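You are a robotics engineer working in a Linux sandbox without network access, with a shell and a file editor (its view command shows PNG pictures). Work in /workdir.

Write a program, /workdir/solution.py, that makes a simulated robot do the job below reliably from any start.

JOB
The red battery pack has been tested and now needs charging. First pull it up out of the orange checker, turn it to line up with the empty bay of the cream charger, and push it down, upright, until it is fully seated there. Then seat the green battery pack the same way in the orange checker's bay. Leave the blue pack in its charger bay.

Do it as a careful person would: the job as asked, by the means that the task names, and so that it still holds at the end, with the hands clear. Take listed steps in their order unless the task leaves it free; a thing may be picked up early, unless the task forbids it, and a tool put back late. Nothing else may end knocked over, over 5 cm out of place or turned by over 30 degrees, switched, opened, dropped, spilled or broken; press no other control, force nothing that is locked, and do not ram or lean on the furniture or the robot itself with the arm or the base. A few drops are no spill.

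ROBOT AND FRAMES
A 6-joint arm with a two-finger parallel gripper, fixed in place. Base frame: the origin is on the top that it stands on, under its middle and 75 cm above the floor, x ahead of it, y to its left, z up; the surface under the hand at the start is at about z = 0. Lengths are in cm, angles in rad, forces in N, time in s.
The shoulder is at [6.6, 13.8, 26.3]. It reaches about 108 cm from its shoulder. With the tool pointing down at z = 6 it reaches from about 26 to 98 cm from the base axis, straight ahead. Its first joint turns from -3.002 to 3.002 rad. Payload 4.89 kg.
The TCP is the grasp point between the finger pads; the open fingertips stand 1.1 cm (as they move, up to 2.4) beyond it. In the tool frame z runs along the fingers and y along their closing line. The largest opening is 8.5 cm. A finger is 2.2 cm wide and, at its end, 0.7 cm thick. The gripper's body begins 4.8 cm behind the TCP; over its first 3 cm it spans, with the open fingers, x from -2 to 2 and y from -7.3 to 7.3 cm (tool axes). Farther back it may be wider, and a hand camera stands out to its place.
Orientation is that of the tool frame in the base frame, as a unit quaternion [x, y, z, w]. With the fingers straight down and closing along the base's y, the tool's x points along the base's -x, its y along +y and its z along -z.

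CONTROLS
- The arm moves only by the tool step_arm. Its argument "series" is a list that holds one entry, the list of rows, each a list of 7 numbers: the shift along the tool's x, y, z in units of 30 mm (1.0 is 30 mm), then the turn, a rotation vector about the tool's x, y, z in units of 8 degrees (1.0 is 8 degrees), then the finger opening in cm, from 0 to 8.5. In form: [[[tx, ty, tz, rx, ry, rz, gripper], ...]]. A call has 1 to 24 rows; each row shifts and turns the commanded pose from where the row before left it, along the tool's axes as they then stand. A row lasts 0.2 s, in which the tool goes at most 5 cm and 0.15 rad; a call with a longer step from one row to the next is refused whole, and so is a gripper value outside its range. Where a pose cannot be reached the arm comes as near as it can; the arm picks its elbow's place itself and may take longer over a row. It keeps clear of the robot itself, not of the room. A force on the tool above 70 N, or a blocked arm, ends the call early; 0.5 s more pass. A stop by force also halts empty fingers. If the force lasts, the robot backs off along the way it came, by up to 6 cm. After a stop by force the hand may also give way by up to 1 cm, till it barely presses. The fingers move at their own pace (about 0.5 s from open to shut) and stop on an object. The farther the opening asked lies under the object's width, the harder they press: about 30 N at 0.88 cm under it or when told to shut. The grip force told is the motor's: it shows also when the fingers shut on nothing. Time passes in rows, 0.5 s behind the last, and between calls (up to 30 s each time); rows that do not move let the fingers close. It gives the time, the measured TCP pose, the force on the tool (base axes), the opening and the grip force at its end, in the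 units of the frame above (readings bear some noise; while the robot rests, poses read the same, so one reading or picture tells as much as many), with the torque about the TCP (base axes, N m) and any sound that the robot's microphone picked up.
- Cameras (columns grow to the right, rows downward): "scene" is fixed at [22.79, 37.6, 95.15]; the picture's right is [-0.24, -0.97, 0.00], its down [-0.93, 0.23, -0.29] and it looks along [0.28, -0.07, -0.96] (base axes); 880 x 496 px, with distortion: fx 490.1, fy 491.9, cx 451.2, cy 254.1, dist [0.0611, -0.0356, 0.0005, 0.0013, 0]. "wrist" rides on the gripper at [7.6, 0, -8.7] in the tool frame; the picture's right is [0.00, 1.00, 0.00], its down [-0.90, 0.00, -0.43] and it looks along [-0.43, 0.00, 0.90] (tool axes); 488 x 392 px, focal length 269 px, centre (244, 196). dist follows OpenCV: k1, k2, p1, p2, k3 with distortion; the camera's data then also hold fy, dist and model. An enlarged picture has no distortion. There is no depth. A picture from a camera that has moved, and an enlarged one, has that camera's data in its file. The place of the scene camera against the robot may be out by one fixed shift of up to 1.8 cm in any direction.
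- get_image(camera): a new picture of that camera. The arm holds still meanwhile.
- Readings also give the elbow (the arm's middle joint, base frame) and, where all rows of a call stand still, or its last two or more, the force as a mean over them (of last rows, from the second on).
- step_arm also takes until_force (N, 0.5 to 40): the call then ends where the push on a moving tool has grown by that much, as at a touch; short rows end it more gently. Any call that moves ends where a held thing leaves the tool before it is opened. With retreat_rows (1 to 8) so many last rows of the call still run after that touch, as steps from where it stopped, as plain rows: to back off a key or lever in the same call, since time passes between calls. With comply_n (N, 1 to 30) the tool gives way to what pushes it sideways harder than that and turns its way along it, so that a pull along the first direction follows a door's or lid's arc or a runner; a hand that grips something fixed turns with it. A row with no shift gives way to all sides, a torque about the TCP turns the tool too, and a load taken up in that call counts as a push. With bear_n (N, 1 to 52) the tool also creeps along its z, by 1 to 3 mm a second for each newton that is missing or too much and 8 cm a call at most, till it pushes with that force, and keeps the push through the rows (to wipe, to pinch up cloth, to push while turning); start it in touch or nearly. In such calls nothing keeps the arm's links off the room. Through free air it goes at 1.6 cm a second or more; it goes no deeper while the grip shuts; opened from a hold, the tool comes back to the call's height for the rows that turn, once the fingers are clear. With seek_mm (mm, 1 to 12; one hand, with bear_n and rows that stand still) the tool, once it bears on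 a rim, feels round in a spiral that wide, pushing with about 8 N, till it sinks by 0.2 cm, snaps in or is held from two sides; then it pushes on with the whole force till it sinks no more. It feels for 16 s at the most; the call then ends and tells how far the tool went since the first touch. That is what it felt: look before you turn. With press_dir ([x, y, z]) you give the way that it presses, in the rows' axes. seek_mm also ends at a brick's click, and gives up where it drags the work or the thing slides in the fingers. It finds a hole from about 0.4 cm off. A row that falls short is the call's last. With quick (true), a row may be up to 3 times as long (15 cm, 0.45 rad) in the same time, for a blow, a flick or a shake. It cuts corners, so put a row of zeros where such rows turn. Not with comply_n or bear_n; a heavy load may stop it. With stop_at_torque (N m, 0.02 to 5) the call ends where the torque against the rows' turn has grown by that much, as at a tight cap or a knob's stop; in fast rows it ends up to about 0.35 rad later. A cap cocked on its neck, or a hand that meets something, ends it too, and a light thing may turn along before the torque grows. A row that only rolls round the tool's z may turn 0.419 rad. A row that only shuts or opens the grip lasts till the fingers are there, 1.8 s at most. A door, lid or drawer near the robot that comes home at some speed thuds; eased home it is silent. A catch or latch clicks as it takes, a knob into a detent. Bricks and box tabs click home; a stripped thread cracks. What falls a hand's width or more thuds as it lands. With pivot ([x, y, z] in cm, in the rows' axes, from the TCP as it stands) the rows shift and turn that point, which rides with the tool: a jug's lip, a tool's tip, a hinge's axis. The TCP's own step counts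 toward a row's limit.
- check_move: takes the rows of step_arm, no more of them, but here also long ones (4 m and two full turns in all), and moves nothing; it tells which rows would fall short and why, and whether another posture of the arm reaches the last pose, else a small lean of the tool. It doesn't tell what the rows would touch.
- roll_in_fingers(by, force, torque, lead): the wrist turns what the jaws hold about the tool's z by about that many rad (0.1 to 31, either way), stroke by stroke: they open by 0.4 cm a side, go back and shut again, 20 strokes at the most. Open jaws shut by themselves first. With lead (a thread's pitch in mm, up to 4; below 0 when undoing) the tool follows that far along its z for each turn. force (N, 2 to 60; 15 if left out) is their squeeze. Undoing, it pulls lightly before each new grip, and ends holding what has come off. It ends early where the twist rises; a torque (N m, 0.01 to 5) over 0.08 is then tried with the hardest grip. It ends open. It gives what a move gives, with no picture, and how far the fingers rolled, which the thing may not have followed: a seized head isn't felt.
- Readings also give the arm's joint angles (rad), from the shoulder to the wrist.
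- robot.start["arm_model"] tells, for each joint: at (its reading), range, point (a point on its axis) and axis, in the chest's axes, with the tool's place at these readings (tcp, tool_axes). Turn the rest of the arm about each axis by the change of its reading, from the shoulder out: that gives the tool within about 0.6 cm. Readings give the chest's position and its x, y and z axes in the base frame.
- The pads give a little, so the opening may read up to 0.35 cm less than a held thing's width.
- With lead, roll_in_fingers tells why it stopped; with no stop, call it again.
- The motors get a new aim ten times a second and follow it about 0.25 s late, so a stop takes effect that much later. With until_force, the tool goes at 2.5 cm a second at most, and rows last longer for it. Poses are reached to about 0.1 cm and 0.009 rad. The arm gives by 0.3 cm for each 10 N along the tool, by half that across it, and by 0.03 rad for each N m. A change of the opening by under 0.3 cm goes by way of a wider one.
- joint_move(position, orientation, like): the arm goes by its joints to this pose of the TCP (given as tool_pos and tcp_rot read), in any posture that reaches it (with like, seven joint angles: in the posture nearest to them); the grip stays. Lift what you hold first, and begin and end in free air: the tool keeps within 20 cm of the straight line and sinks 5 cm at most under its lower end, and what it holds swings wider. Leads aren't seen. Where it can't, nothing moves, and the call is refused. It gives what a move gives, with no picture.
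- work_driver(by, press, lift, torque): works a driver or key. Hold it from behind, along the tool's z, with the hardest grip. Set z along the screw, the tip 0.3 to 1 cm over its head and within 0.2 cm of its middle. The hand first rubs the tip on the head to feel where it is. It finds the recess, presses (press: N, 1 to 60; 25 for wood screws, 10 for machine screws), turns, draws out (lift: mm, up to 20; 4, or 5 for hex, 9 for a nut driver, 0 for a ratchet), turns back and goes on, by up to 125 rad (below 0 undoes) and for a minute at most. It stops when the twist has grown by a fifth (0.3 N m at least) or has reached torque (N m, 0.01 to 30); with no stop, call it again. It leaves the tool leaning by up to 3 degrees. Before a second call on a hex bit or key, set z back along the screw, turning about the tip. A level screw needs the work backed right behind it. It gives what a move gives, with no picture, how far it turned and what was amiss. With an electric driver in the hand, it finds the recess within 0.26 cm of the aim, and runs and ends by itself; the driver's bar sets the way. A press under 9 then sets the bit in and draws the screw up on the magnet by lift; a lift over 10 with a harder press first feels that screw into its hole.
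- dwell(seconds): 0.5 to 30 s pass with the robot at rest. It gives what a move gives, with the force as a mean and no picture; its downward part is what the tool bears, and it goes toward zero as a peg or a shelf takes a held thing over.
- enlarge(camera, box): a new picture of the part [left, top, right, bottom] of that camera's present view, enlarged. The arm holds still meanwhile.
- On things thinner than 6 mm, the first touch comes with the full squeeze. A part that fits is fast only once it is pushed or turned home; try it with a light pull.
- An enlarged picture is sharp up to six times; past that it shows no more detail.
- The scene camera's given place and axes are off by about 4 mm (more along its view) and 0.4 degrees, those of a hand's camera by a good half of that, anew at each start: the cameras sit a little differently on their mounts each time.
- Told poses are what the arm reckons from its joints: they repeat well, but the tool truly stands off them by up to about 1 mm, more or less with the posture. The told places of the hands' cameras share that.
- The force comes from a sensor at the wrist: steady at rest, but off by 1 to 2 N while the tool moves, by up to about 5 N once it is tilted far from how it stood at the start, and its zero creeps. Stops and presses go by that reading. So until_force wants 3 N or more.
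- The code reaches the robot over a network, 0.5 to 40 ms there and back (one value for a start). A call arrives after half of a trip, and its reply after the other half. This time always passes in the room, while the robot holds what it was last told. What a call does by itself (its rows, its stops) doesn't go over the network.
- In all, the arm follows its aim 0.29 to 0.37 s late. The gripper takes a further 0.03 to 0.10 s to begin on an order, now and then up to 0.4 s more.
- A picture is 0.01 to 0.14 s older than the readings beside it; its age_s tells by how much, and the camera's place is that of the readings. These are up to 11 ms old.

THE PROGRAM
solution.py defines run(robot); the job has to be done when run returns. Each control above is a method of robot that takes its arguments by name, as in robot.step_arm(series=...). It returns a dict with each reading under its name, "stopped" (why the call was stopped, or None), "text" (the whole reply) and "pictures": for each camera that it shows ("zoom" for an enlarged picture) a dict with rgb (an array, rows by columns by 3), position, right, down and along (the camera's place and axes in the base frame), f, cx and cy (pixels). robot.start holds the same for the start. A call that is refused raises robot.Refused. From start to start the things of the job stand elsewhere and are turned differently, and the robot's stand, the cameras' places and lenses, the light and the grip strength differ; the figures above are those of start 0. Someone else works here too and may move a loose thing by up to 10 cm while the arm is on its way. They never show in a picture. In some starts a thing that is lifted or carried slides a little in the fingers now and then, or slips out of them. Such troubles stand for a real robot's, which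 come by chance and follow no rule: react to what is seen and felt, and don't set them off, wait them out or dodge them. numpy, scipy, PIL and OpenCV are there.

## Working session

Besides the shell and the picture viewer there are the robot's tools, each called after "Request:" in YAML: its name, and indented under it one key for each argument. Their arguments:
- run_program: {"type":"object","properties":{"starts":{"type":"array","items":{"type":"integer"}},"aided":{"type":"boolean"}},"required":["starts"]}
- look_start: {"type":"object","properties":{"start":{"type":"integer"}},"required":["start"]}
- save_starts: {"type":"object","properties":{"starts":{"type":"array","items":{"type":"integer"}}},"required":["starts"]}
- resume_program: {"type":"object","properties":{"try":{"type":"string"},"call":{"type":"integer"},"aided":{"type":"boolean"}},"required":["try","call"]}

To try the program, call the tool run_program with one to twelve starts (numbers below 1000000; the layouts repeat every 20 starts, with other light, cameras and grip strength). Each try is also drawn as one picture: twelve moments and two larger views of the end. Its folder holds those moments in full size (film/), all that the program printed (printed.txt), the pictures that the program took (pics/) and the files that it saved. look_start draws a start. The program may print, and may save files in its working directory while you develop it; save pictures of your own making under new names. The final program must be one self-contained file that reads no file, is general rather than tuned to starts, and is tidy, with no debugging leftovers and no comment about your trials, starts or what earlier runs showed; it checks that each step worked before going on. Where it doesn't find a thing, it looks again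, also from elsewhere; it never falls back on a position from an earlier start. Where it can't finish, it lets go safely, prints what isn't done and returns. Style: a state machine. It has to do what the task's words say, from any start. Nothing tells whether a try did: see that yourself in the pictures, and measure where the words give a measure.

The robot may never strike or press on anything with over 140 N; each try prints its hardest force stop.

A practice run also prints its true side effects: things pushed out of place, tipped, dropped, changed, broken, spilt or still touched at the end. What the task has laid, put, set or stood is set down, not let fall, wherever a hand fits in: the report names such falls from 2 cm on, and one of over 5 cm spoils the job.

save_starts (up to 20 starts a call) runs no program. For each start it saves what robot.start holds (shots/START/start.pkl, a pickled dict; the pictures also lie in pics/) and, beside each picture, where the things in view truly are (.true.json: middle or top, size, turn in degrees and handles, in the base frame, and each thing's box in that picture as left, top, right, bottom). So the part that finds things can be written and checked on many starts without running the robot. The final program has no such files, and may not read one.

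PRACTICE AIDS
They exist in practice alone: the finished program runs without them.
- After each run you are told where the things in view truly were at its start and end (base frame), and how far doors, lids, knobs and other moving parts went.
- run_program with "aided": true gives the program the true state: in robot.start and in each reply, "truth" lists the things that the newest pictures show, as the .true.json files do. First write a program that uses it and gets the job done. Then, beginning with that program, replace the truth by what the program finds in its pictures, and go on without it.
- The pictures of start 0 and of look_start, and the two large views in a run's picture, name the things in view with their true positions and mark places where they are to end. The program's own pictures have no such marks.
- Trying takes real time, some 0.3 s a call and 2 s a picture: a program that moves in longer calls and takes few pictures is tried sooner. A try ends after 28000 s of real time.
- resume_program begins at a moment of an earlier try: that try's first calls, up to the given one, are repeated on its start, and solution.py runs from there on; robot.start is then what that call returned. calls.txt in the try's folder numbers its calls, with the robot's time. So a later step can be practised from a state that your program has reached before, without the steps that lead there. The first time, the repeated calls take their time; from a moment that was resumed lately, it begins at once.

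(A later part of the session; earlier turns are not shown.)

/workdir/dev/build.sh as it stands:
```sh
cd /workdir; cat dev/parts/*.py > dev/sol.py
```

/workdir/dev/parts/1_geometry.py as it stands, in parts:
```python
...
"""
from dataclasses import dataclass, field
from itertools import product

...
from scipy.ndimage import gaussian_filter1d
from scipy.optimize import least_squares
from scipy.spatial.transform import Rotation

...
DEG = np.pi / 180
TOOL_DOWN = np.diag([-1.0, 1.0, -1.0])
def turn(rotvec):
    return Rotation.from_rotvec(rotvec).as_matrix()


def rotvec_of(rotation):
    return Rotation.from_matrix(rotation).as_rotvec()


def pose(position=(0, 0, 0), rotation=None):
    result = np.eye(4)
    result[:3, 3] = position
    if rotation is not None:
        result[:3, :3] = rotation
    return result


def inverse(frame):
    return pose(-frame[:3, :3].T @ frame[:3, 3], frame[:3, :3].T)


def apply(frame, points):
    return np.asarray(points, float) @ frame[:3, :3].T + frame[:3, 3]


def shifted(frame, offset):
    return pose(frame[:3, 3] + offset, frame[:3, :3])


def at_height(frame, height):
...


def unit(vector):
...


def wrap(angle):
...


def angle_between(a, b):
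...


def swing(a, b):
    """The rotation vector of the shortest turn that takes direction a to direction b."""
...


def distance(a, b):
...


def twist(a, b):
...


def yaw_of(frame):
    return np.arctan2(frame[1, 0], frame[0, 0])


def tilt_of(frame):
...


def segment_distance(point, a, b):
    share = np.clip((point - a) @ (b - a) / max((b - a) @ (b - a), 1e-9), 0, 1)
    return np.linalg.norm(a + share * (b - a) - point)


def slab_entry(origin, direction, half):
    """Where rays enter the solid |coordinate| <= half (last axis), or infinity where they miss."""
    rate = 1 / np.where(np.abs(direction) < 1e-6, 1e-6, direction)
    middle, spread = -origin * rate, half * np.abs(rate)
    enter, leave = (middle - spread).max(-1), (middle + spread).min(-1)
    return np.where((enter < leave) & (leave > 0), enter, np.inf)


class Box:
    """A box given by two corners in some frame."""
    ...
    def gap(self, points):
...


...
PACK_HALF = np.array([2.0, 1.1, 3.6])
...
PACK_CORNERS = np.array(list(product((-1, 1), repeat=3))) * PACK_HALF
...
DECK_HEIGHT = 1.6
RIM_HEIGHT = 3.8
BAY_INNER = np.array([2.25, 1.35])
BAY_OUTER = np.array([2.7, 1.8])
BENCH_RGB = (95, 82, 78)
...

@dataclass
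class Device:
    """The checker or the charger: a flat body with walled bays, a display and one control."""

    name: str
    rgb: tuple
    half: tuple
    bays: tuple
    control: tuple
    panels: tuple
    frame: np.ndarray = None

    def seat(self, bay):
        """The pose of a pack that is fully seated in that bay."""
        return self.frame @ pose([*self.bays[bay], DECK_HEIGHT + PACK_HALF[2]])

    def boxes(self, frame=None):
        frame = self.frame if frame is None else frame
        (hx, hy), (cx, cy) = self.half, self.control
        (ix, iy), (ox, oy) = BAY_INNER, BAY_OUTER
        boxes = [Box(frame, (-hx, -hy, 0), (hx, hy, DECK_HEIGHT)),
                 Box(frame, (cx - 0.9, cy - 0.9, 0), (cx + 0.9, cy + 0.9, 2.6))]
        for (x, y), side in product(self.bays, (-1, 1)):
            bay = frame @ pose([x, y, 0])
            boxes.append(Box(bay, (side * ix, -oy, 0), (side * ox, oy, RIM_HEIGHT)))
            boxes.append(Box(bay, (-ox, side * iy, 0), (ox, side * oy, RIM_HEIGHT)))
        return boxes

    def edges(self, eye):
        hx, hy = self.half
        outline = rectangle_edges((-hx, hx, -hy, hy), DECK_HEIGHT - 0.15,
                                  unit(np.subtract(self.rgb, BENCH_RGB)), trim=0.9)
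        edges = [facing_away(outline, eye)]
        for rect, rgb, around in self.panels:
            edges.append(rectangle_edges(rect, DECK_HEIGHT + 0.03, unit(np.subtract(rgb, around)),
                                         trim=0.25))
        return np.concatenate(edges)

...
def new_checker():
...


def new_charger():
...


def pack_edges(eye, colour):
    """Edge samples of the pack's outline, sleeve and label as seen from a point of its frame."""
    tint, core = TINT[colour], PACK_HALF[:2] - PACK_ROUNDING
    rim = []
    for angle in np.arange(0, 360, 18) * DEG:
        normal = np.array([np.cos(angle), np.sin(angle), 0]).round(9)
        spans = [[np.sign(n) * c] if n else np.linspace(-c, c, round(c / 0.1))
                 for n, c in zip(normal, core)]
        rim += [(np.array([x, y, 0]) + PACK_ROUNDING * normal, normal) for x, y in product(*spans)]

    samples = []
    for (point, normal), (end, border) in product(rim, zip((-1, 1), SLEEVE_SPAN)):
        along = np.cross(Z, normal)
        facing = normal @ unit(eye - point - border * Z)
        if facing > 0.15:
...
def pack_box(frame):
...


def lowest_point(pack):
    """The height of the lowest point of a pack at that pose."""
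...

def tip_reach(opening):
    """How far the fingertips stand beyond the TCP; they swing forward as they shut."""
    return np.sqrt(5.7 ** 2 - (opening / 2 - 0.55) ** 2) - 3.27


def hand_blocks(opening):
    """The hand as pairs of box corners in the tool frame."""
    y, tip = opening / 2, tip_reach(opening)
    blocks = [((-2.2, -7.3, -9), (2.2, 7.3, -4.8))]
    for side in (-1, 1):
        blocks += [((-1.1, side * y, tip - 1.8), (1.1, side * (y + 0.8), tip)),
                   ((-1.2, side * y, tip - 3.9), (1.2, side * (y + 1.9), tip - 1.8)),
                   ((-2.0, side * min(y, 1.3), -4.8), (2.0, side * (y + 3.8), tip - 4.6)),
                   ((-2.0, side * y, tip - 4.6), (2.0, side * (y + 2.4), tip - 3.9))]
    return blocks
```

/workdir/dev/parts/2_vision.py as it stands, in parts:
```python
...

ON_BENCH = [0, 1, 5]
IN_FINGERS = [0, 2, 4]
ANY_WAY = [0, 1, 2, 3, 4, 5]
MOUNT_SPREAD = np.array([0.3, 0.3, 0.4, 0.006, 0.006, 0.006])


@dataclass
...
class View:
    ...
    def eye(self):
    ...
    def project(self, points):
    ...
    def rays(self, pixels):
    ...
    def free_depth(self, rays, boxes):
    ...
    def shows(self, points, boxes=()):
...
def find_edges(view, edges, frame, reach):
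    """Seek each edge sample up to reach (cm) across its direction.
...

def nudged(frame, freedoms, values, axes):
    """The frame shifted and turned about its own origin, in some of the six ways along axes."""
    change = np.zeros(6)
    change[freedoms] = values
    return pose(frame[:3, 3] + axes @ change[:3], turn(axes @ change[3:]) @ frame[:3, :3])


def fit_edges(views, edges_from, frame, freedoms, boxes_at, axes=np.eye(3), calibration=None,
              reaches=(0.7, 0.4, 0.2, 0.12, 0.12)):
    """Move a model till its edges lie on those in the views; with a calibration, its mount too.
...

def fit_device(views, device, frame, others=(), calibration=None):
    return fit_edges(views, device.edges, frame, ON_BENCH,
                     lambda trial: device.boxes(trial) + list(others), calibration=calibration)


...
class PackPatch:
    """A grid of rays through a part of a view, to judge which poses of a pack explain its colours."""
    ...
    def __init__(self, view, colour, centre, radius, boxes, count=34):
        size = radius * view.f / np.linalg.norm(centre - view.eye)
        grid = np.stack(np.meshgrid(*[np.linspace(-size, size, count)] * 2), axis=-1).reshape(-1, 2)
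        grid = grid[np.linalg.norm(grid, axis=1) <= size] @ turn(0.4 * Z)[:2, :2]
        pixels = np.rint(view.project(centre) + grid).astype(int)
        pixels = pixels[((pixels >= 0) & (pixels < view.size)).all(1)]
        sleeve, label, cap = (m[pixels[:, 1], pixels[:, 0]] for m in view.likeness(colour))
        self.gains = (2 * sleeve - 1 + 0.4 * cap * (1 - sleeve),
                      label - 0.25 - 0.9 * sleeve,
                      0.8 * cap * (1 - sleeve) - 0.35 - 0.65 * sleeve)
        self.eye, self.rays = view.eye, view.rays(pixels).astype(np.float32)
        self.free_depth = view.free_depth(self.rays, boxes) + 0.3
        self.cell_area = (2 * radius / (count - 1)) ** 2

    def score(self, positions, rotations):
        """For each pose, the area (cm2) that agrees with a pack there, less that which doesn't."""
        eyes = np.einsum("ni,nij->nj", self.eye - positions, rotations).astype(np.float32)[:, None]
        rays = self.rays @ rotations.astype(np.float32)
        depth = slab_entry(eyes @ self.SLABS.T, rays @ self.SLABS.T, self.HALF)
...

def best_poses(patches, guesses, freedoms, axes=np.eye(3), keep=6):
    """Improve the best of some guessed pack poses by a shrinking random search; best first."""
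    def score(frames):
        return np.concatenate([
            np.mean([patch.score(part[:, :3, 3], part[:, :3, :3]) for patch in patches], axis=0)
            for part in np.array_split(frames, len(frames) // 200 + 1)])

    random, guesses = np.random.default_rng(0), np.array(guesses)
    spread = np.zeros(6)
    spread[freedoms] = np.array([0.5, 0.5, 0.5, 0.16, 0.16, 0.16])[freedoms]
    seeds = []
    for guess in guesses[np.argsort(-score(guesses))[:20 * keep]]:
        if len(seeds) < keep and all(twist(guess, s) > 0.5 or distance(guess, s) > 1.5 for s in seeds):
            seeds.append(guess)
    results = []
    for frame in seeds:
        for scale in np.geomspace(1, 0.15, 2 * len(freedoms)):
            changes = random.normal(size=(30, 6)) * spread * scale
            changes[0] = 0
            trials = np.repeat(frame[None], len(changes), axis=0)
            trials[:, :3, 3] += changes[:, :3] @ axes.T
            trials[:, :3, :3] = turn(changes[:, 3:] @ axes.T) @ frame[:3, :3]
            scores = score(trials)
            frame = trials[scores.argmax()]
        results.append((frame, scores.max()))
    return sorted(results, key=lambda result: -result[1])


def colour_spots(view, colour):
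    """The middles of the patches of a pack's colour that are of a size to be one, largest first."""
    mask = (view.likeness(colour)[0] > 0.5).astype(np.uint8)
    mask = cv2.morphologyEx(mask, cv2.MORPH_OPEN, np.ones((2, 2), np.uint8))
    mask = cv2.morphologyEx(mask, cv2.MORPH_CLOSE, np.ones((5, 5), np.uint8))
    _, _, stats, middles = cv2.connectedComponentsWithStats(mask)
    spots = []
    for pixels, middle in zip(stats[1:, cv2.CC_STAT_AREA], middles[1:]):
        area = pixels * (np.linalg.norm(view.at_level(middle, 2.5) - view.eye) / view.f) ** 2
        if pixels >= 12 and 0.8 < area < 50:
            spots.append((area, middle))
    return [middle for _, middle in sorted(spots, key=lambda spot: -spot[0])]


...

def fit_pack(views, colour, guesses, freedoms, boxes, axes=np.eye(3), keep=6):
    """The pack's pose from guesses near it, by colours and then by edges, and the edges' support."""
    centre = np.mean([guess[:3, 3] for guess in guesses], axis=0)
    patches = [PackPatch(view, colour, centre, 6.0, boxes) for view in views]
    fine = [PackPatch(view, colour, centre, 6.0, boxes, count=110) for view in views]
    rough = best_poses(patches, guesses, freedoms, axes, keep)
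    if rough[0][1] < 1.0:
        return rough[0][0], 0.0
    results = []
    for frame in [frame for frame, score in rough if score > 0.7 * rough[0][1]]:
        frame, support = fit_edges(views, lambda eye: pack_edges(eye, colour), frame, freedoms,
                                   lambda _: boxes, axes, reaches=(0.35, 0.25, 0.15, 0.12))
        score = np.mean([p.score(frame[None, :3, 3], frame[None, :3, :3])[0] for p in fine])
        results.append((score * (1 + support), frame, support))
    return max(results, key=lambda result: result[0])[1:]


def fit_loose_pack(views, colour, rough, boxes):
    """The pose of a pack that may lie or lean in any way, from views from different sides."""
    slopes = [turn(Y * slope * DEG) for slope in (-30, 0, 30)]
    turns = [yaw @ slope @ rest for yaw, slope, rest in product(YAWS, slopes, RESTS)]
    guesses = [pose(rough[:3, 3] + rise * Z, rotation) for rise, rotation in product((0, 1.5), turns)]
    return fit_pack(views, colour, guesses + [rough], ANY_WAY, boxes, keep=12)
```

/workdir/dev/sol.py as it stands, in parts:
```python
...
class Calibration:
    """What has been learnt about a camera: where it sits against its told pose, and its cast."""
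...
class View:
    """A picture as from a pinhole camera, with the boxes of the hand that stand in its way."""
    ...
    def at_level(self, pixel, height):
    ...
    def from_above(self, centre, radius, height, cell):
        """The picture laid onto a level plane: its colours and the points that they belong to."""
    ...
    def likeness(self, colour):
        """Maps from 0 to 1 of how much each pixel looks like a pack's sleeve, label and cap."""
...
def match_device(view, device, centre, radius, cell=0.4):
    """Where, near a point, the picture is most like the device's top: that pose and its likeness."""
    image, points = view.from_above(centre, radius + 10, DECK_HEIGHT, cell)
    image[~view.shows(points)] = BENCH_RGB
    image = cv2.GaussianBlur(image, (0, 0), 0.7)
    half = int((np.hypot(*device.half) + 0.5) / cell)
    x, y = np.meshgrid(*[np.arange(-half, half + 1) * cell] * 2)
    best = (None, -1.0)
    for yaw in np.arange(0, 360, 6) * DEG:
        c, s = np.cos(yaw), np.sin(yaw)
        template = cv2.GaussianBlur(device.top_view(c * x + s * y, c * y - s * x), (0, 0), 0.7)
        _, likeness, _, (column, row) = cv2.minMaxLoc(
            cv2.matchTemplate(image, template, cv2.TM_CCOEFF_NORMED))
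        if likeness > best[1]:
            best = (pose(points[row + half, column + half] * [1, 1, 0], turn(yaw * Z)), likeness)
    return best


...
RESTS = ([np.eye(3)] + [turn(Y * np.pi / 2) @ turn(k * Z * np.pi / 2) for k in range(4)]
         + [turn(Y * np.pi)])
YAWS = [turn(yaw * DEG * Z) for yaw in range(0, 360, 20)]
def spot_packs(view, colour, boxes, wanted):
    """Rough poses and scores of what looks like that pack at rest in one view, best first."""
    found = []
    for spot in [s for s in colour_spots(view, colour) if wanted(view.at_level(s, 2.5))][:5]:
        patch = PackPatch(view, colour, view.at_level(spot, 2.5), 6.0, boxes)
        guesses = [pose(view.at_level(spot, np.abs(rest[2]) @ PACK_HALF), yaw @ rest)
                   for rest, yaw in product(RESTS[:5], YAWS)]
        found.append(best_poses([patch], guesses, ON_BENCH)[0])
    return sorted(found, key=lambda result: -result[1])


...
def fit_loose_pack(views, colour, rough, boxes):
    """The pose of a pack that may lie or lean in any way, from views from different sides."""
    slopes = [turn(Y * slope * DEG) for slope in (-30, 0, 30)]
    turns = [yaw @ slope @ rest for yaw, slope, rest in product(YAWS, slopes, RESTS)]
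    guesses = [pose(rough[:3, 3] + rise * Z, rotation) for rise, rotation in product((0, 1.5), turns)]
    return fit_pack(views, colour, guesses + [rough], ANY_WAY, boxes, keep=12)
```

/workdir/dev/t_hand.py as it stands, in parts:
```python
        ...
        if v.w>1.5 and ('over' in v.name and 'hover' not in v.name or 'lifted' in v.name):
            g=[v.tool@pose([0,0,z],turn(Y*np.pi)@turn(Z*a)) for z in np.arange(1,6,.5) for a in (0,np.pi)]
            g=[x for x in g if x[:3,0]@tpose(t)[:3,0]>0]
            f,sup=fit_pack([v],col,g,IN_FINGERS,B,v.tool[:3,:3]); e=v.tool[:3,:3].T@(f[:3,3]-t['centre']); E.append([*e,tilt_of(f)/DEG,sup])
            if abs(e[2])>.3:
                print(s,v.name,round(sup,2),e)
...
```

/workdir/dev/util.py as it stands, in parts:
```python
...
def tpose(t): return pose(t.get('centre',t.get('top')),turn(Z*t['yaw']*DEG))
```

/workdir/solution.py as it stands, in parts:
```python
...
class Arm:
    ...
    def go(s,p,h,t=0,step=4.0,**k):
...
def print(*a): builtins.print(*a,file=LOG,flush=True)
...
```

View /workdir/dev/a.png

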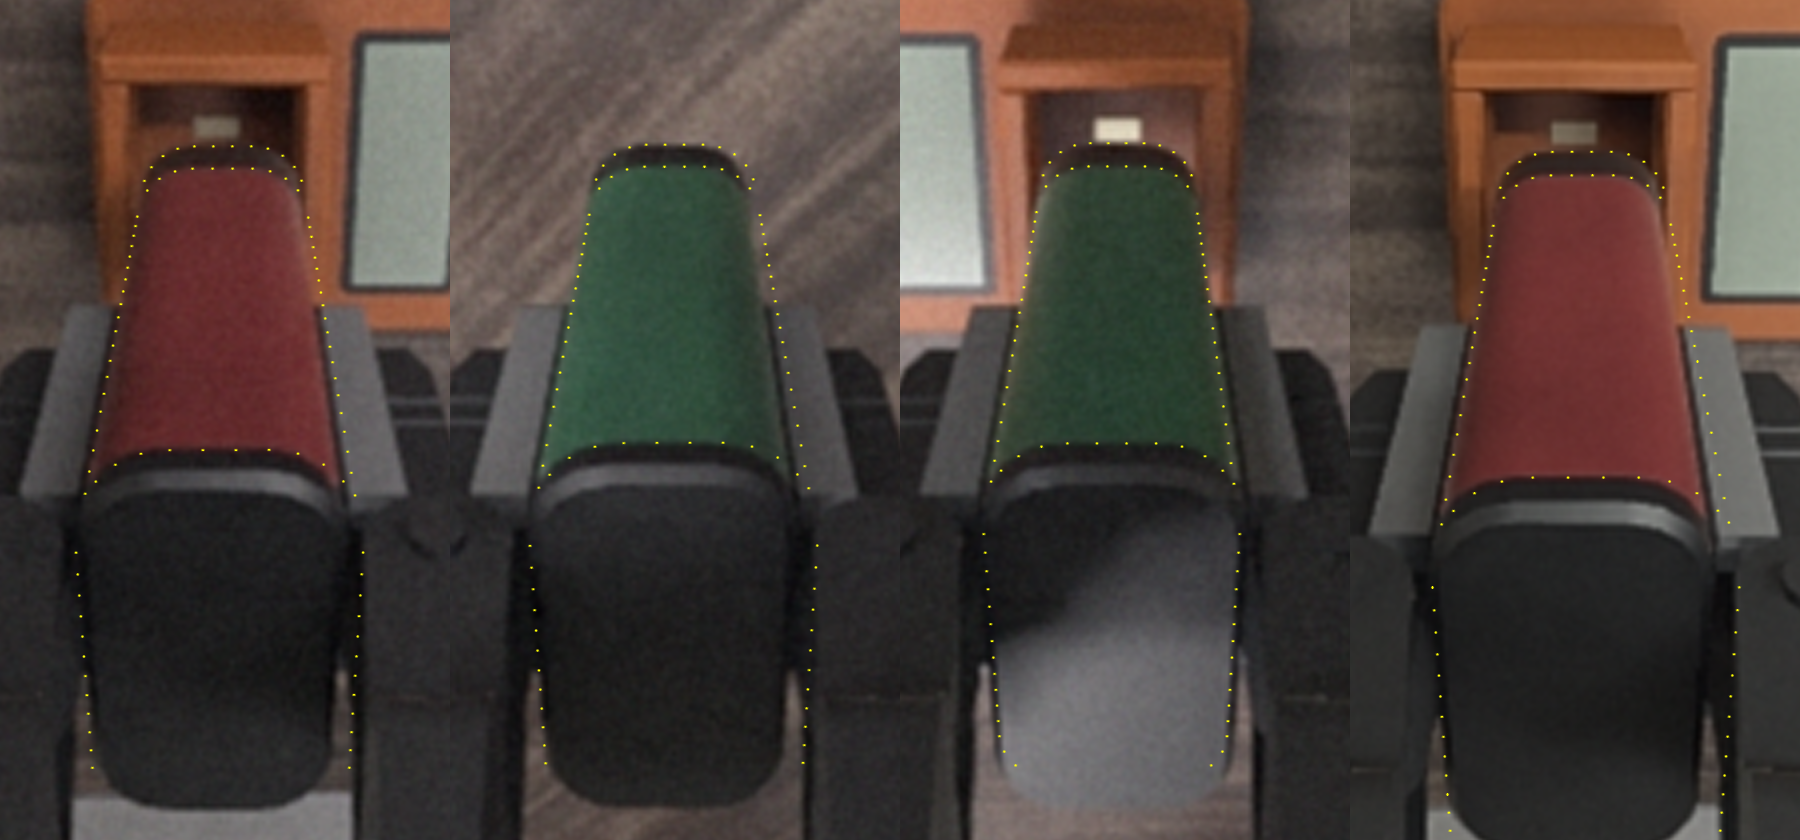

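```bash
cd /workdir; python3 - <<'E'
p='dev/parts/1_geometry.py'; s=open(p).read()
s=s.replace("blocks = [((-2.2, -7.3, -9), (2.2, 7.3, -4.8))]","blocks = [((-2.0, -7.3, -9), (2.0, 7.3, -5.1))]").replace("((-2.0, side * min(y, 1.3), -4.8)","((-2.0, side * min(y, 1.3), -5.1)")
s=s.replace("np.arange(0, 360, 18) * DEG:\n        normal","np.arange(0, 360, 15) * DEG:\n        normal").replace("np.linspace(-c, c, round(c / 0.1))","np.linspace(-c, c, 10)")
open(p,'w').write(s)
p='dev/parts/2_vision.py'; s=open(p).read()
s=s.replace('''    centre = np.mean([guess[:3, 3] for guess in guesses], axis=0)
    patches''','''    def edges_from(eye):
        edges = pack_edges(eye, colour)
        if freedoms == IN_FINGERS:  # The edges that run along the pads can't be told from theirs.
            return edges[np.abs(edges[:, 1] @ guesses[0][:3, :3].T @ axes[:, 1]) > 0.6]
        return edges

    centre = np.mean([guess[:3, 3] for guess in guesses], axis=0)
    patches''').replace('''fit_edges(views, lambda eye: pack_edges(eye, colour), frame, freedoms,
                                   lambda _: boxes, axes, reaches''','''fit_edges(views, edges_from, frame, freedoms, lambda _: boxes, axes,
                                   reaches''')
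open(p,'w').write(s)
E
sh dev/build.sh; sed -i 's/abs(e\[2\])>.3/abs(e[2])>.25/' dev/t_hand.py; python3 dev/t_hand.py
```

```text
1 09_over.pkl 0.72 [ 2.2   0.02 -5.59]
2 09_over.pkl 0.92 [ 0.3  -0.03 -0.42]
2 18_over.pkl 0.98 [ 0.38 -0.03 -0.54]
3 10_over_z.pkl 0.92 [-0.19  0.05  0.32]
4 08_lifted.pkl 0.96 [-0.34 -0.01  0.38]
4 09_over.pkl 0.74 [ 1.91  0.09 -5.18]
4 10_over_z.pkl 0.9 [-0.52  0.09  0.39]
6 09_over.pkl 0.75 [ 0.22  0.03 -0.29]
6 10_over_z.pkl 0.94 [-0.27  0.03  0.64]
6 19_over_z.pkl 0.96 [-0.1   0.08  0.37]
7 08_lifted.pkl 0.62 [ 1.02  0.03 -1.99]
7 09_over.pkl 0.54 [ 1.56 -0.1  -4.48]
8 10_over_z.pkl 1.0 [-0.08  0.02  0.4 ]
8 18_over.pkl 0.88 [ 0.24 -0.02 -0.26]
8 19_over_z.pkl 0.98 [-0.16 -0.02  0.46]
9 10_over_z.pkl 0.96 [-0.32  0.01  0.48]
9 19_over_z.pkl 0.96 [-0.35  0.04  0.65]
10 08_lifted.pkl 0.96 [-0.54 -0.08  0.45]
[ 0.13  0.01 -0.31  1.96  0.93] [0.53 0.04 1.33 3.08 0.1 ] [ 2.2   0.1   5.59 12.58  1.  ] [-0.54 -0.1  -5.59  0.05  0.54]
```

View /workdir/dev/a.png

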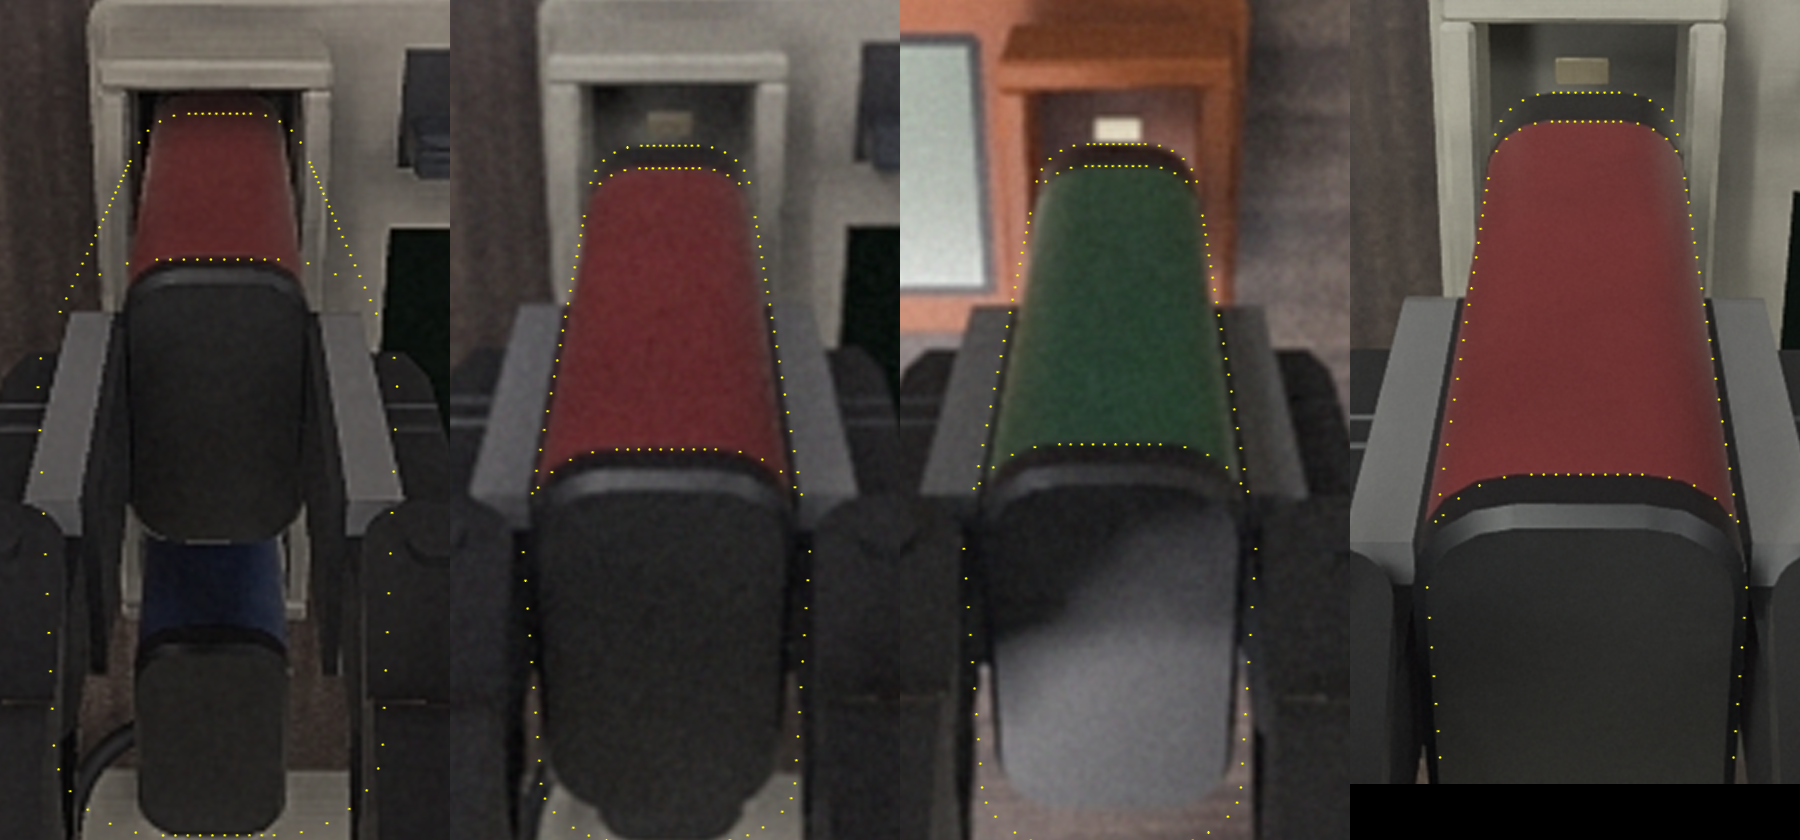

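```bash
cd /workdir; python3 - <<'E'
p='dev/parts/2_vision.py'; s=open(p).read()
s=s.replace('''ON_BENCH = [0, 1, 5]
IN_FINGERS = [0, 2, 4]
ANY_WAY = [0, 1, 2, 3, 4, 5]
MOUNT_SPREAD = np.array([0.3, 0.3, 0.4, 0.006, 0.006, 0.006])
''','''# How far a pose may be off along and about x, y and z; zero holds it fixed in that way.
ON_BENCH = np.array([3.0, 3.0, 0.0, 0.0, 0.0, 1.0])
ANY_WAY = np.array([3.0, 3.0, 3.0, 1.0, 1.0, 1.0])
MOUNT_PLAY = np.array([0.3, 0.3, 0.4, 0.006, 0.006, 0.006])
''')
a=s.index("def nudged("); b=s.index("def fit_device(")
s=s[:a]+'''def fit_edges(views, edges_from, guess, play, boxes_at, pivot=None, calibration=None,
              reaches=(0.7, 0.4, 0.2, 0.12, 0.12)):
    """Move a model till its edges lie on those in the views; with a calibration, its mount too.

    The model moves within its play along the axes of the pivot and about them. Gives its pose and
    the share of its visible edges that the pictures confirm.
    """
    pivot = pose(guess[:3, 3]) if pivot is None else pivot
    play, values = np.r_[play, MOUNT_PLAY if calibration else np.zeros(6)], np.zeros(12)
    if calibration:
        values[6:] = np.r_[calibration.mount[:3, 3], rotvec_of(calibration.mount[:3, :3])]
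    free = np.flatnonzero(play)

    def placed(trial):
        if calibration:
            calibration.mount = pose(trial[6:9], turn(trial[9:]))
        return pivot @ pose(trial[:3], turn(trial[3:6])) @ inverse(pivot) @ guess

    def misses(trial):
        frame = placed(trial)
        return np.concatenate([((view.project(apply(frame, points)) - pixels) * across).sum(1)
                               for view, points, pixels, across, _ in finds]) * pixel_size

    for reach in reaches:
        frame, finds = placed(values), []
        for view in views:
            edges = edges_from(apply(inverse(frame), view.eye))
            edges = edges[view.shows(apply(frame, edges[:, 0]), boxes_at(frame))]
            if len(edges) >= 15:
                finds.append((view, edges[:, 0], *find_edges(view, edges, frame, reach)))
        if not finds:
            return frame, 0.0
        marked = np.concatenate([find[-1] for find in finds])
        pixel_size = np.concatenate([np.full(len(points), distance(frame, view.camera) / view.f)
                                     for view, points, *_ in finds])
        for _ in range(4):
            miss = misses(values)
            slopes = np.array([misses(values + 1e-4 * np.eye(12)[k]) - miss for k in free]) / 1e-4
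            weighted = slopes * marked / (1 + (4 * miss / reach) ** 2) / EDGE_NOISE ** 2
            prior = 1 / play[free] ** 2
            values[free] -= np.linalg.solve(weighted @ slopes.T + np.diag(prior),
                                            weighted @ miss + prior * values[free])
    return placed(values), np.mean((marked > 0.3) & (np.abs(misses(values)) < 0.04 + 0.8 * pixel_size))


'''+s[b:]
s=s.replace("0.006, 0.006, 0.006])\n","0.006, 0.006, 0.006])\nEDGE_NOISE = 0.1\n",1)
s=s.replace('''        self.gains = (2 * sleeve - 1 + 0.4 * cap * (1 - sleeve),
                      label - 0.25 - 0.9 * sleeve,
                      0.8 * cap * (1 - sleeve) - 0.35 - 0.65 * sleeve)
        self.eye, self.rays = view.eye, view.rays(pixels).astype(np.float32)
        self.free_depth = view.free_depth(self.rays, boxes) + 0.3
''','''        self.eye, self.rays = view.eye, view.rays(pixels).astype(np.float32)
        self.free_depth = view.free_depth(self.rays, boxes) + 0.3
        # Grey or white counts for nothing where the hand or another known thing would explain it.
        most = np.where(np.isinf(self.free_depth), 1.0, 0.0)
        self.gains = (2 * sleeve - 1 + 0.3 * cap * (1 - sleeve) * most,
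                      np.minimum(label - 0.25 - 0.9 * sleeve, most),
                      np.minimum(0.7 * cap * (1 - sleeve) - 0.35 - 0.65 * sleeve, most))
''')
a=s.index("def best_poses("); b=s.index("def colour_spots(")
s=s[:a]+'''def score_poses(patches, frames):
    frames = np.asarray(frames)
    return np.concatenate([
        np.mean([patch.score(part[:, :3, 3], part[:, :3, :3]) for patch in patches], axis=0)
        for part in np.array_split(frames, len(frames) // 100 + 1)])


def best_poses(patches, guesses, play, keep=6):
    """Improve the best of some guessed pack poses by a shrinking random search; best first."""
    random, seeds, results = np.random.default_rng(0), [], []
    for guess in np.array(guesses)[np.argsort(-score_poses(patches, guesses))[:20 * keep]]:
        if len(seeds) < keep and all(twist(guess, s) > 0.5 or distance(guess, s) > 1.5 for s in seeds):
            seeds.append(guess)
    for frame in seeds:
        for scale in np.geomspace(0.17, 0.025, 2 * np.count_nonzero(play)):
            changes = random.normal(size=(40, 6)) * play * scale
            changes[0] = 0
            trials = np.repeat(frame[None], len(changes), axis=0)
            trials[:, :3, 3] += changes[:, :3]
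            trials[:, :3, :3] = turn(changes[:, 3:]) @ frame[:3, :3]
            scores = score_poses(patches, trials)
            frame = trials[scores.argmax()]
        results.append((frame, scores.max()))
    return sorted(results, key=lambda result: -result[1])


'''+s[b:]
a=s.index("def fit_pack("); b=s.index("def fit_loose_pack(")
s=s[:a]+'''def fit_pack(views, colour, guesses, play, boxes, keep=6):
    """The pack's pose from guesses near it, by colours and then by edges, and the edges' support."""
    centre = np.mean([guess[:3, 3] for guess in guesses], axis=0)
    patches = [PackPatch(view, colour, centre, 6.0, boxes) for view in views]
    rough = best_poses(patches, guesses, play, keep)
    if rough[0][1] < LEAST_PACK_AREA:
        return rough[0][0], 0.0
    patches = [PackPatch(view, colour, centre, 6.0, boxes, count=110) for view in views]
    fits = [fit_edges(views, lambda eye: pack_edges(eye, colour), frame, play, lambda _: boxes,
                      reaches=(0.35, 0.25, 0.15, 0.12))
            for frame, score in rough if score > 0.7 * rough[0][1]]
    return max(fits, key=lambda fit: score_poses(patches, [fit[0]])[0] * (1 + fit[1]))


def fit_held_pack(view, colour, expected, pads, side_play, boxes):
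    """The pose of a pack in the fingers, where it may have slid and turned about the closing line."""
    def edges_from(eye):
        # The edges that run along the pads can't be told from the pads' own.
        edges = pack_edges(eye, colour)
        return edges[np.abs(edges[:, 1] @ expected[:3, :3].T @ closing) > 0.6]

    closing = pads[:3, 1]
    length = max(expected[:3, 2], 0.5 * expected[:3, 0], key=lambda a: np.linalg.norm(np.cross(a, closing)))
    side = unit(np.cross(closing, length))
    pivot = pose(pads[:3, 3], np.column_stack([side, closing, np.cross(side, closing)]))
    moves = np.array(list(product({0, *np.round([-side_play, side_play], 1)} if side_play > 0.2 else {0},
                                  np.arange(-4.6, 1.1, 0.2), np.arange(-28, 29, 4) * DEG)))
    guesses = [pivot @ pose([x, 0, z], turn(pitch * Y)) @ inverse(pivot) @ expected
               for x, z, pitch in moves]
    patch = PackPatch(view, colour, expected[:3, 3], 5.0, boxes, count=50)
    scores = score_poses([patch], guesses) - np.abs(moves) @ [0.3, 0.02, 1.0]
    if scores.max() < LEAST_PACK_AREA:
        return expected, 0.0
    return fit_edges([view], edges_from, guesses[scores.argmax()], [side_play, 0, 1.0, 0, 0.1, 0],
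                     lambda _: boxes, pivot, reaches=(0.3, 0.2, 0.12))


'''+s[b:]
s=s.replace("EDGE_NOISE = 0.1\n","EDGE_NOISE = 0.1\nLEAST_PACK_AREA = 1.0\n")
open(p,'w').write(s)
p='dev/t_hand.py'; s=open(p).read()
a=s.index("            g=[v.tool"); b=s.index("; e=v.tool")
s=s[:a]+'''            H=V[7 if i<13 else 16]; rel=inverse(H.tool)@tpose(H.truth[0 if i<13 else 2])
            f,sup=fit_held_pack(v,col,v.tool@rel,v.tool@pose([0,0,1]),0.04,B)'''+s[b:]
open(p,'w').write(s)
E
sh dev/build.sh; time python3 dev/t_hand.py
```

```text
1 08_lifted.pkl 0.96 [-0.46  0.02  0.51]
2 19_over_z.pkl 1.0 [-0.04 -0.02  0.28]
4 10_over_z.pkl 0.33 [ 0.24  0.15 -0.61]
7 09_over.pkl 1.0 [-0.32 -0.07  0.35]
7 10_over_z.pkl 0.88 [-0.3  -0.07  0.33]
8 09_over.pkl 0.72 [-0.06  0.03  0.36]
8 10_over_z.pkl 0.94 [-0.07  0.03  0.39]
10 08_lifted.pkl 0.94 [-0.58 -0.1   0.51]
[-0.01  0.03  0.07  0.79  0.89] [0.15 0.05 0.19 0.88 0.12] [0.58 0.15 0.61 4.32 1.  ] [-0.58 -0.1  -0.61  0.03  0.33]
real	0m11.609s
user	0m10.894s
sys	0m0.903s
```

```bash
cd /workdir/dev/parts; python3 - <<'E'
p='1_geometry.py'; s=open(p).read()
a=s.index("def segment_distance"); b=s.index("def slab_entry")
s=s[:a]+'''def nearest_on_segment(points, a, b):
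    share = np.clip((points - a) @ (b - a) / max((b - a) @ (b - a), 1e-9), 0, 1)
    return a + np.multiply.outer(share, b - a)


'''+s[b:]
a=s.index("    def boxes(self, frame=None):"); b=s.index("    def edges(self, eye):")
s=s[:a]+'''    def boxes(self, frame=None, hollow=True):
        """The device as boxes; its bays as four walls each, or else as solid blocks."""
        frame = self.frame if frame is None else frame
        (hx, hy), (cx, cy) = self.half, self.control
        (ix, iy), (ox, oy) = BAY_INNER, BAY_OUTER
        boxes = [Box(frame, (-hx, -hy, 0), (hx, hy, DECK_HEIGHT)),
                 Box(frame, (cx - 0.9, cy - 0.9, 0), (cx + 0.9, cy + 0.9, 2.6))]
        blocks = [((-ox, -oy, 0), (ox, oy, RIM_HEIGHT))]
        if hollow:
            blocks = [((side * ix, -oy, 0), (side * ox, oy, RIM_HEIGHT)) for side in (-1, 1)]
            blocks += [((-ox, side * iy, 0), (ox, side * oy, RIM_HEIGHT)) for side in (-1, 1)]
        return boxes + [Box(frame @ pose([*bay, 0]), *block) for bay in self.bays for block in blocks]

'''+s[b:]
s+='''
@cache
def hand_points(opening):
    """Points that fill the fingers, the hand, its camera and its flange, in the tool frame."""
    bulk = [((-2.8, -7.8, -9), (2.8, 7.8, -4.6)), ((-4.8, -4.8, -18), (4.8, 4.8, -7.5)),
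            ((4.5, -2.8, -13), (10.8, 2.8, -7.0))]
    points = []
    for blocks, spacing in ((hand_blocks(opening)[1:], 1.1), (bulk, 2.2)):
        for block in blocks:
            points += product(*[np.linspace(a, b, int(np.ceil(abs(b - a) / spacing)) + 1)
                                for a, b in zip(*block)])
    return np.array(points)

'''
s=s.replace("from itertools import product","from enum import Enum, auto\nfrom functools import cache\nfrom itertools import product").replace("from scipy.optimize import least_squares\n","")
open(p,'w').write(s)
p='2_vision.py'; s=open(p).read()
s=s.replace('''        guesses = [pose(view.at_level(spot, np.abs(rest[2]) @ PACK_HALF), yaw @ rest)
                   for rest, yaw in product(RESTS[:5], YAWS)]''','''        guesses = [pose(view.at_level(spot, level + np.abs(rest[2]) @ PACK_HALF), yaw @ rest)
                   for level, rest, yaw in product((0, DECK_HEIGHT, RIM_HEIGHT), RESTS[:5], YAWS)]''')
s=s.replace("for rise, rotation in product((0, 1.5), turns)]","for rotation in turns]").replace("rough[:3, 3] + rise * Z","rough[:3, 3]")
s+='''
def crossing(views, points):
    """The point nearest to the lines of sight from each view through its own guess of that point."""
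    rays = [unit(point - view.eye) for view, point in zip(views, points)]
    weights = [1.01 * np.eye(3) - np.outer(ray, ray) for ray in rays]
    return np.linalg.solve(sum(weights), sum(w @ point for w, point in zip(weights, points)))


def settled(pack):
    """The pose made exactly level and set on the bench or a deck, if it is nearly so."""
    up = max(np.vstack([pack[:3, :3].T, -pack[:3, :3].T]), key=lambda axis: axis[2])
    level = pose(pack[:3, 3], turn(swing(up, Z)) @ pack[:3, :3])
    for height in (0, DECK_HEIGHT):
        if angle_between(up, Z) < 5 * DEG and abs(lowest_point(level) - height) < 0.4:
            return shifted(level, (height - lowest_point(level)) * Z)
    return pack


def is_bare(view, point, boxes, radius=4.0):
    """Whether the bench round a point is plain wood; None if the view doesn't show all of it."""
    image, points = view.from_above(point, radius, 0.0, 0.25)
    disc = np.linalg.norm(points[..., :2] - point[:2], axis=-1) < radius
    if not view.shows(points[::4, ::4][disc[::4, ::4]], boxes).all():
        return None
    logs = np.log(cv2.GaussianBlur(image, (0, 0), 1.0) + 12)[disc]
    light, warmth = logs.mean(1), logs[:, 0] - logs[:, 2]
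    return bool(np.abs(light - np.median(light)).max() < 0.4 and 0.02 < np.median(warmth) < 0.4)

'''
open(p,'w').write(s)
E
cat > 3_arm.py <<'E'

# ------------------------------------------------------------------------------------------------
# The arm
# ------------------------------------------------------------------------------------------------

ROW_SHIFT, ROW_TURN, ROW_TIME, ROWS_PER_CALL = 3.0, 8 * DEG, 0.2, 24
FULL_OPENING = 8.5
TRAVEL_SPEED, CARRY_SPEED, FEEL_SPEED, CREEP_SPEED = 18.0, 8.0, 2.5, 1.25
TURN_PER_ROW = 0.13


class Stuck(Exception):
    """The job can't go on."""


class Kinematics:
    """The arm's posture for a tool pose, in closed form, from the arm's own description."""

    def __init__(self, start):
        model = start["arm_model"]
        chest = np.array(start["chest position"])
        points, axes = np.array(model["point"]) + chest, np.array(model["axis"])
        in_plane = np.eye(3) - np.outer(axes[1], axes[1])
        wrist = points[5] + (points[6] - points[5]) @ axes[5] * axes[5]
        self.shoulder = points[0]
        self.tool_length = np.linalg.norm(model["tcp"] + chest - wrist)
        self.wrist_length = np.linalg.norm(wrist - points[5])
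        self.side_offset = (wrist - self.shoulder) @ axes[1]
        self.span = sum(np.linalg.norm(in_plane @ (points[b] - points[a])) for a, b in ((1, 3), (3, 4)))
        self.swing_limit, self.roll_limit = model["range"][0][1], model["range"][6][1]

    def posture(self, tool, slack=1.0):
        """The last joint's angle and the middles of the wrist's housings; None if out of reach."""
        forward = tool[:3, 2]
        wrist = tool[:3, 3] - self.tool_length * forward
        dx, dy, _ = wrist - self.shoulder
        if np.hypot(dx, dy) < 1.5 * self.side_offset:
            return None
        azimuth = np.arctan2(dy, dx) - np.arcsin(self.side_offset / np.hypot(dx, dy))
        normal = np.array([-np.sin(azimuth), np.cos(azimuth), 0])
        link = unit(np.cross(normal, forward))
        knuckle = wrist + self.wrist_length * link
        forearm_end = knuckle - self.side_offset * normal
        roll = np.arctan2(-link @ tool[:3, 1], link @ tool[:3, 0])
        if (np.linalg.norm(forearm_end - self.shoulder) > self.span - 1.2 * slack
                or abs(roll) > self.roll_limit - 0.15 * slack
                or abs(wrap(azimuth)) > self.swing_limit - 0.05 * slack
                or abs(normal @ forward) > 0.96 - 0.03 * slack):
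            return None
        return roll, np.array([wrist, knuckle, forearm_end])

    def azimuth(self, point):
        return np.arctan2(point[1] - self.shoulder[1], point[0] - self.shoulder[0])

    def pointing_down(self, position, heading):
        """A tool pose that points down there, leaning outward only as far as the reach demands."""
        across = turn(self.azimuth(position) * Z) @ -Y
        for lean in range(0, 50, 5):
            tool = pose(position, turn(across * lean * DEG) @ turn(heading * Z) @ TOOL_DOWN)
            if self.posture(tool):
                return tool
        return None


class Arm:
    """Moves the tool through poses, works the fingers and takes pictures."""

    def __init__(self, robot):
        self.robot, self.reading = robot, robot.start
        self.opening = FULL_OPENING
        self.calibrations = {"scene": Calibration(), "wrist": Calibration()}
        self.start_views = {name: View(robot.start["pictures"][name], calibration)
                            for name, calibration in self.calibrations.items()}
        self.camera_in_tool = inverse(self.tool) @ self.start_views["wrist"].told

    @property
    def tool(self):
        return pose(self.reading["tool_pos"], Rotation.from_quat(self.reading["tcp_rot"]).as_matrix())

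    @property
    def width(self):
        return self.reading["gripper_width"]

    @property
    def force(self):
        return np.array(self.reading["ft_force"])

    def step(self, moves, **options):
        rows = [[*map(float, move), float(self.opening)] for move in moves]
        self.reading = self.robot.step_arm(series=[rows], **options)
        return not self.reading["stopped"]

    def set_opening(self, opening):
        self.opening = min(opening, FULL_OPENING)
        self.step(np.zeros((3, 6)))

    def follow(self, path, speed, until_force=None):
        """Go through the poses in turn. True if the tool got to the last one without a stop."""
        options = {"until_force": until_force} if until_force else {}
        stride, ahead = speed * ROW_TIME, list(path)
        while ahead:
            moves, here = [], self.tool
            while ahead and len(moves) < ROWS_PER_CALL - 1:
                there, budget = here, 1.0
                while ahead and budget > 0:
                    need = max(distance(there, ahead[0]) / stride, twist(there, ahead[0]) / TURN_PER_ROW)
                    there = ahead.pop(0) if need <= budget else between(there, ahead[0], budget / need)
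                    budget -= need
                move = inverse(here) @ there
                moves.append([*move[:3, 3] / ROW_SHIFT, *rotvec_of(move[:3, :3]) / ROW_TURN])
                here = there
            if not self.step(moves + [np.zeros(6)], **options):
                return False
            if distance(self.tool, here) > 1.0 or twist(self.tool, here) > 0.1:
                return False
        return True

    def view_from(self, tool):
        """What the wrist camera would have in its sight at that tool pose (its pixels aside)."""
        view = copy(self.start_views["wrist"])
        view.told = tool @ self.camera_in_tool
        view.hand = [Box(tool, *block) for block in hand_blocks(min(self.width, FULL_OPENING))]
        return view

    def look(self, camera="wrist"):
        picture = self.robot.get_image(camera=camera)["pictures"][camera]
        return View(picture, self.calibrations[camera], self.view_from(self.tool).hand)

    def look_closely(self, points, margin=18):
        """An enlarged wrist picture of the part of the view that holds these points."""
        view = self.view_from(self.tool)
        pixels = view.project(points)
        low = np.clip(pixels.min(0) - margin, 0, view.size - 60)
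        high = np.clip(pixels.max(0) + margin, low + 60, view.size)
        reply = self.robot.enlarge(camera="wrist", box=[int(value) for value in (*low, *high)])
        return View(reply["pictures"]["zoom"], view.calibration, view.hand)

E
python3 - <<'E'
p='1_geometry.py'; s=open(p).read()
s=s.replace("from dataclasses","from copy import copy\nfrom dataclasses")
s=s.replace('''def yaw_of(''','''def between(a, b, share):
    move = inverse(a) @ b
    return a @ pose(share * move[:3, 3], turn(share * rotvec_of(move[:3, :3])))


def yaw_of(''')
open(p,'w').write(s)
E
cat > 4_plan.py <<'E'

# ------------------------------------------------------------------------------------------------
# Planning
# ------------------------------------------------------------------------------------------------

CARRY_HEIGHT = RIM_HEIGHT + 1.2  # of a carried pack's lowest point
HOVER_HEIGHT = 13.0  # of the TCP, so that the fingertips pass over any standing pack
PAD_DEPTH = 1.2  # from the fingertips to the point of the pads that is put on the pack
HAND_ROOM, WRIST_ROOM = 19.0, 14.5  # how far these may stand out over the work area


@dataclass
class Grasp:
    """A way to hold a pack: the tool's pose in the pack's frame, and the fingers' openings."""

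    tool: np.ndarray
    width: float
    opening: float
    cost: float

    @property
    def slant(self):
        """The angle between the fingers and the way from the pack's head to its foot."""
        return angle_between(self.tool[:3, 2], -Z)


@dataclass
class Plan:
    grasp: Grasp
    goal: np.ndarray
    into_bay: bool


def at_carry_height(pack):
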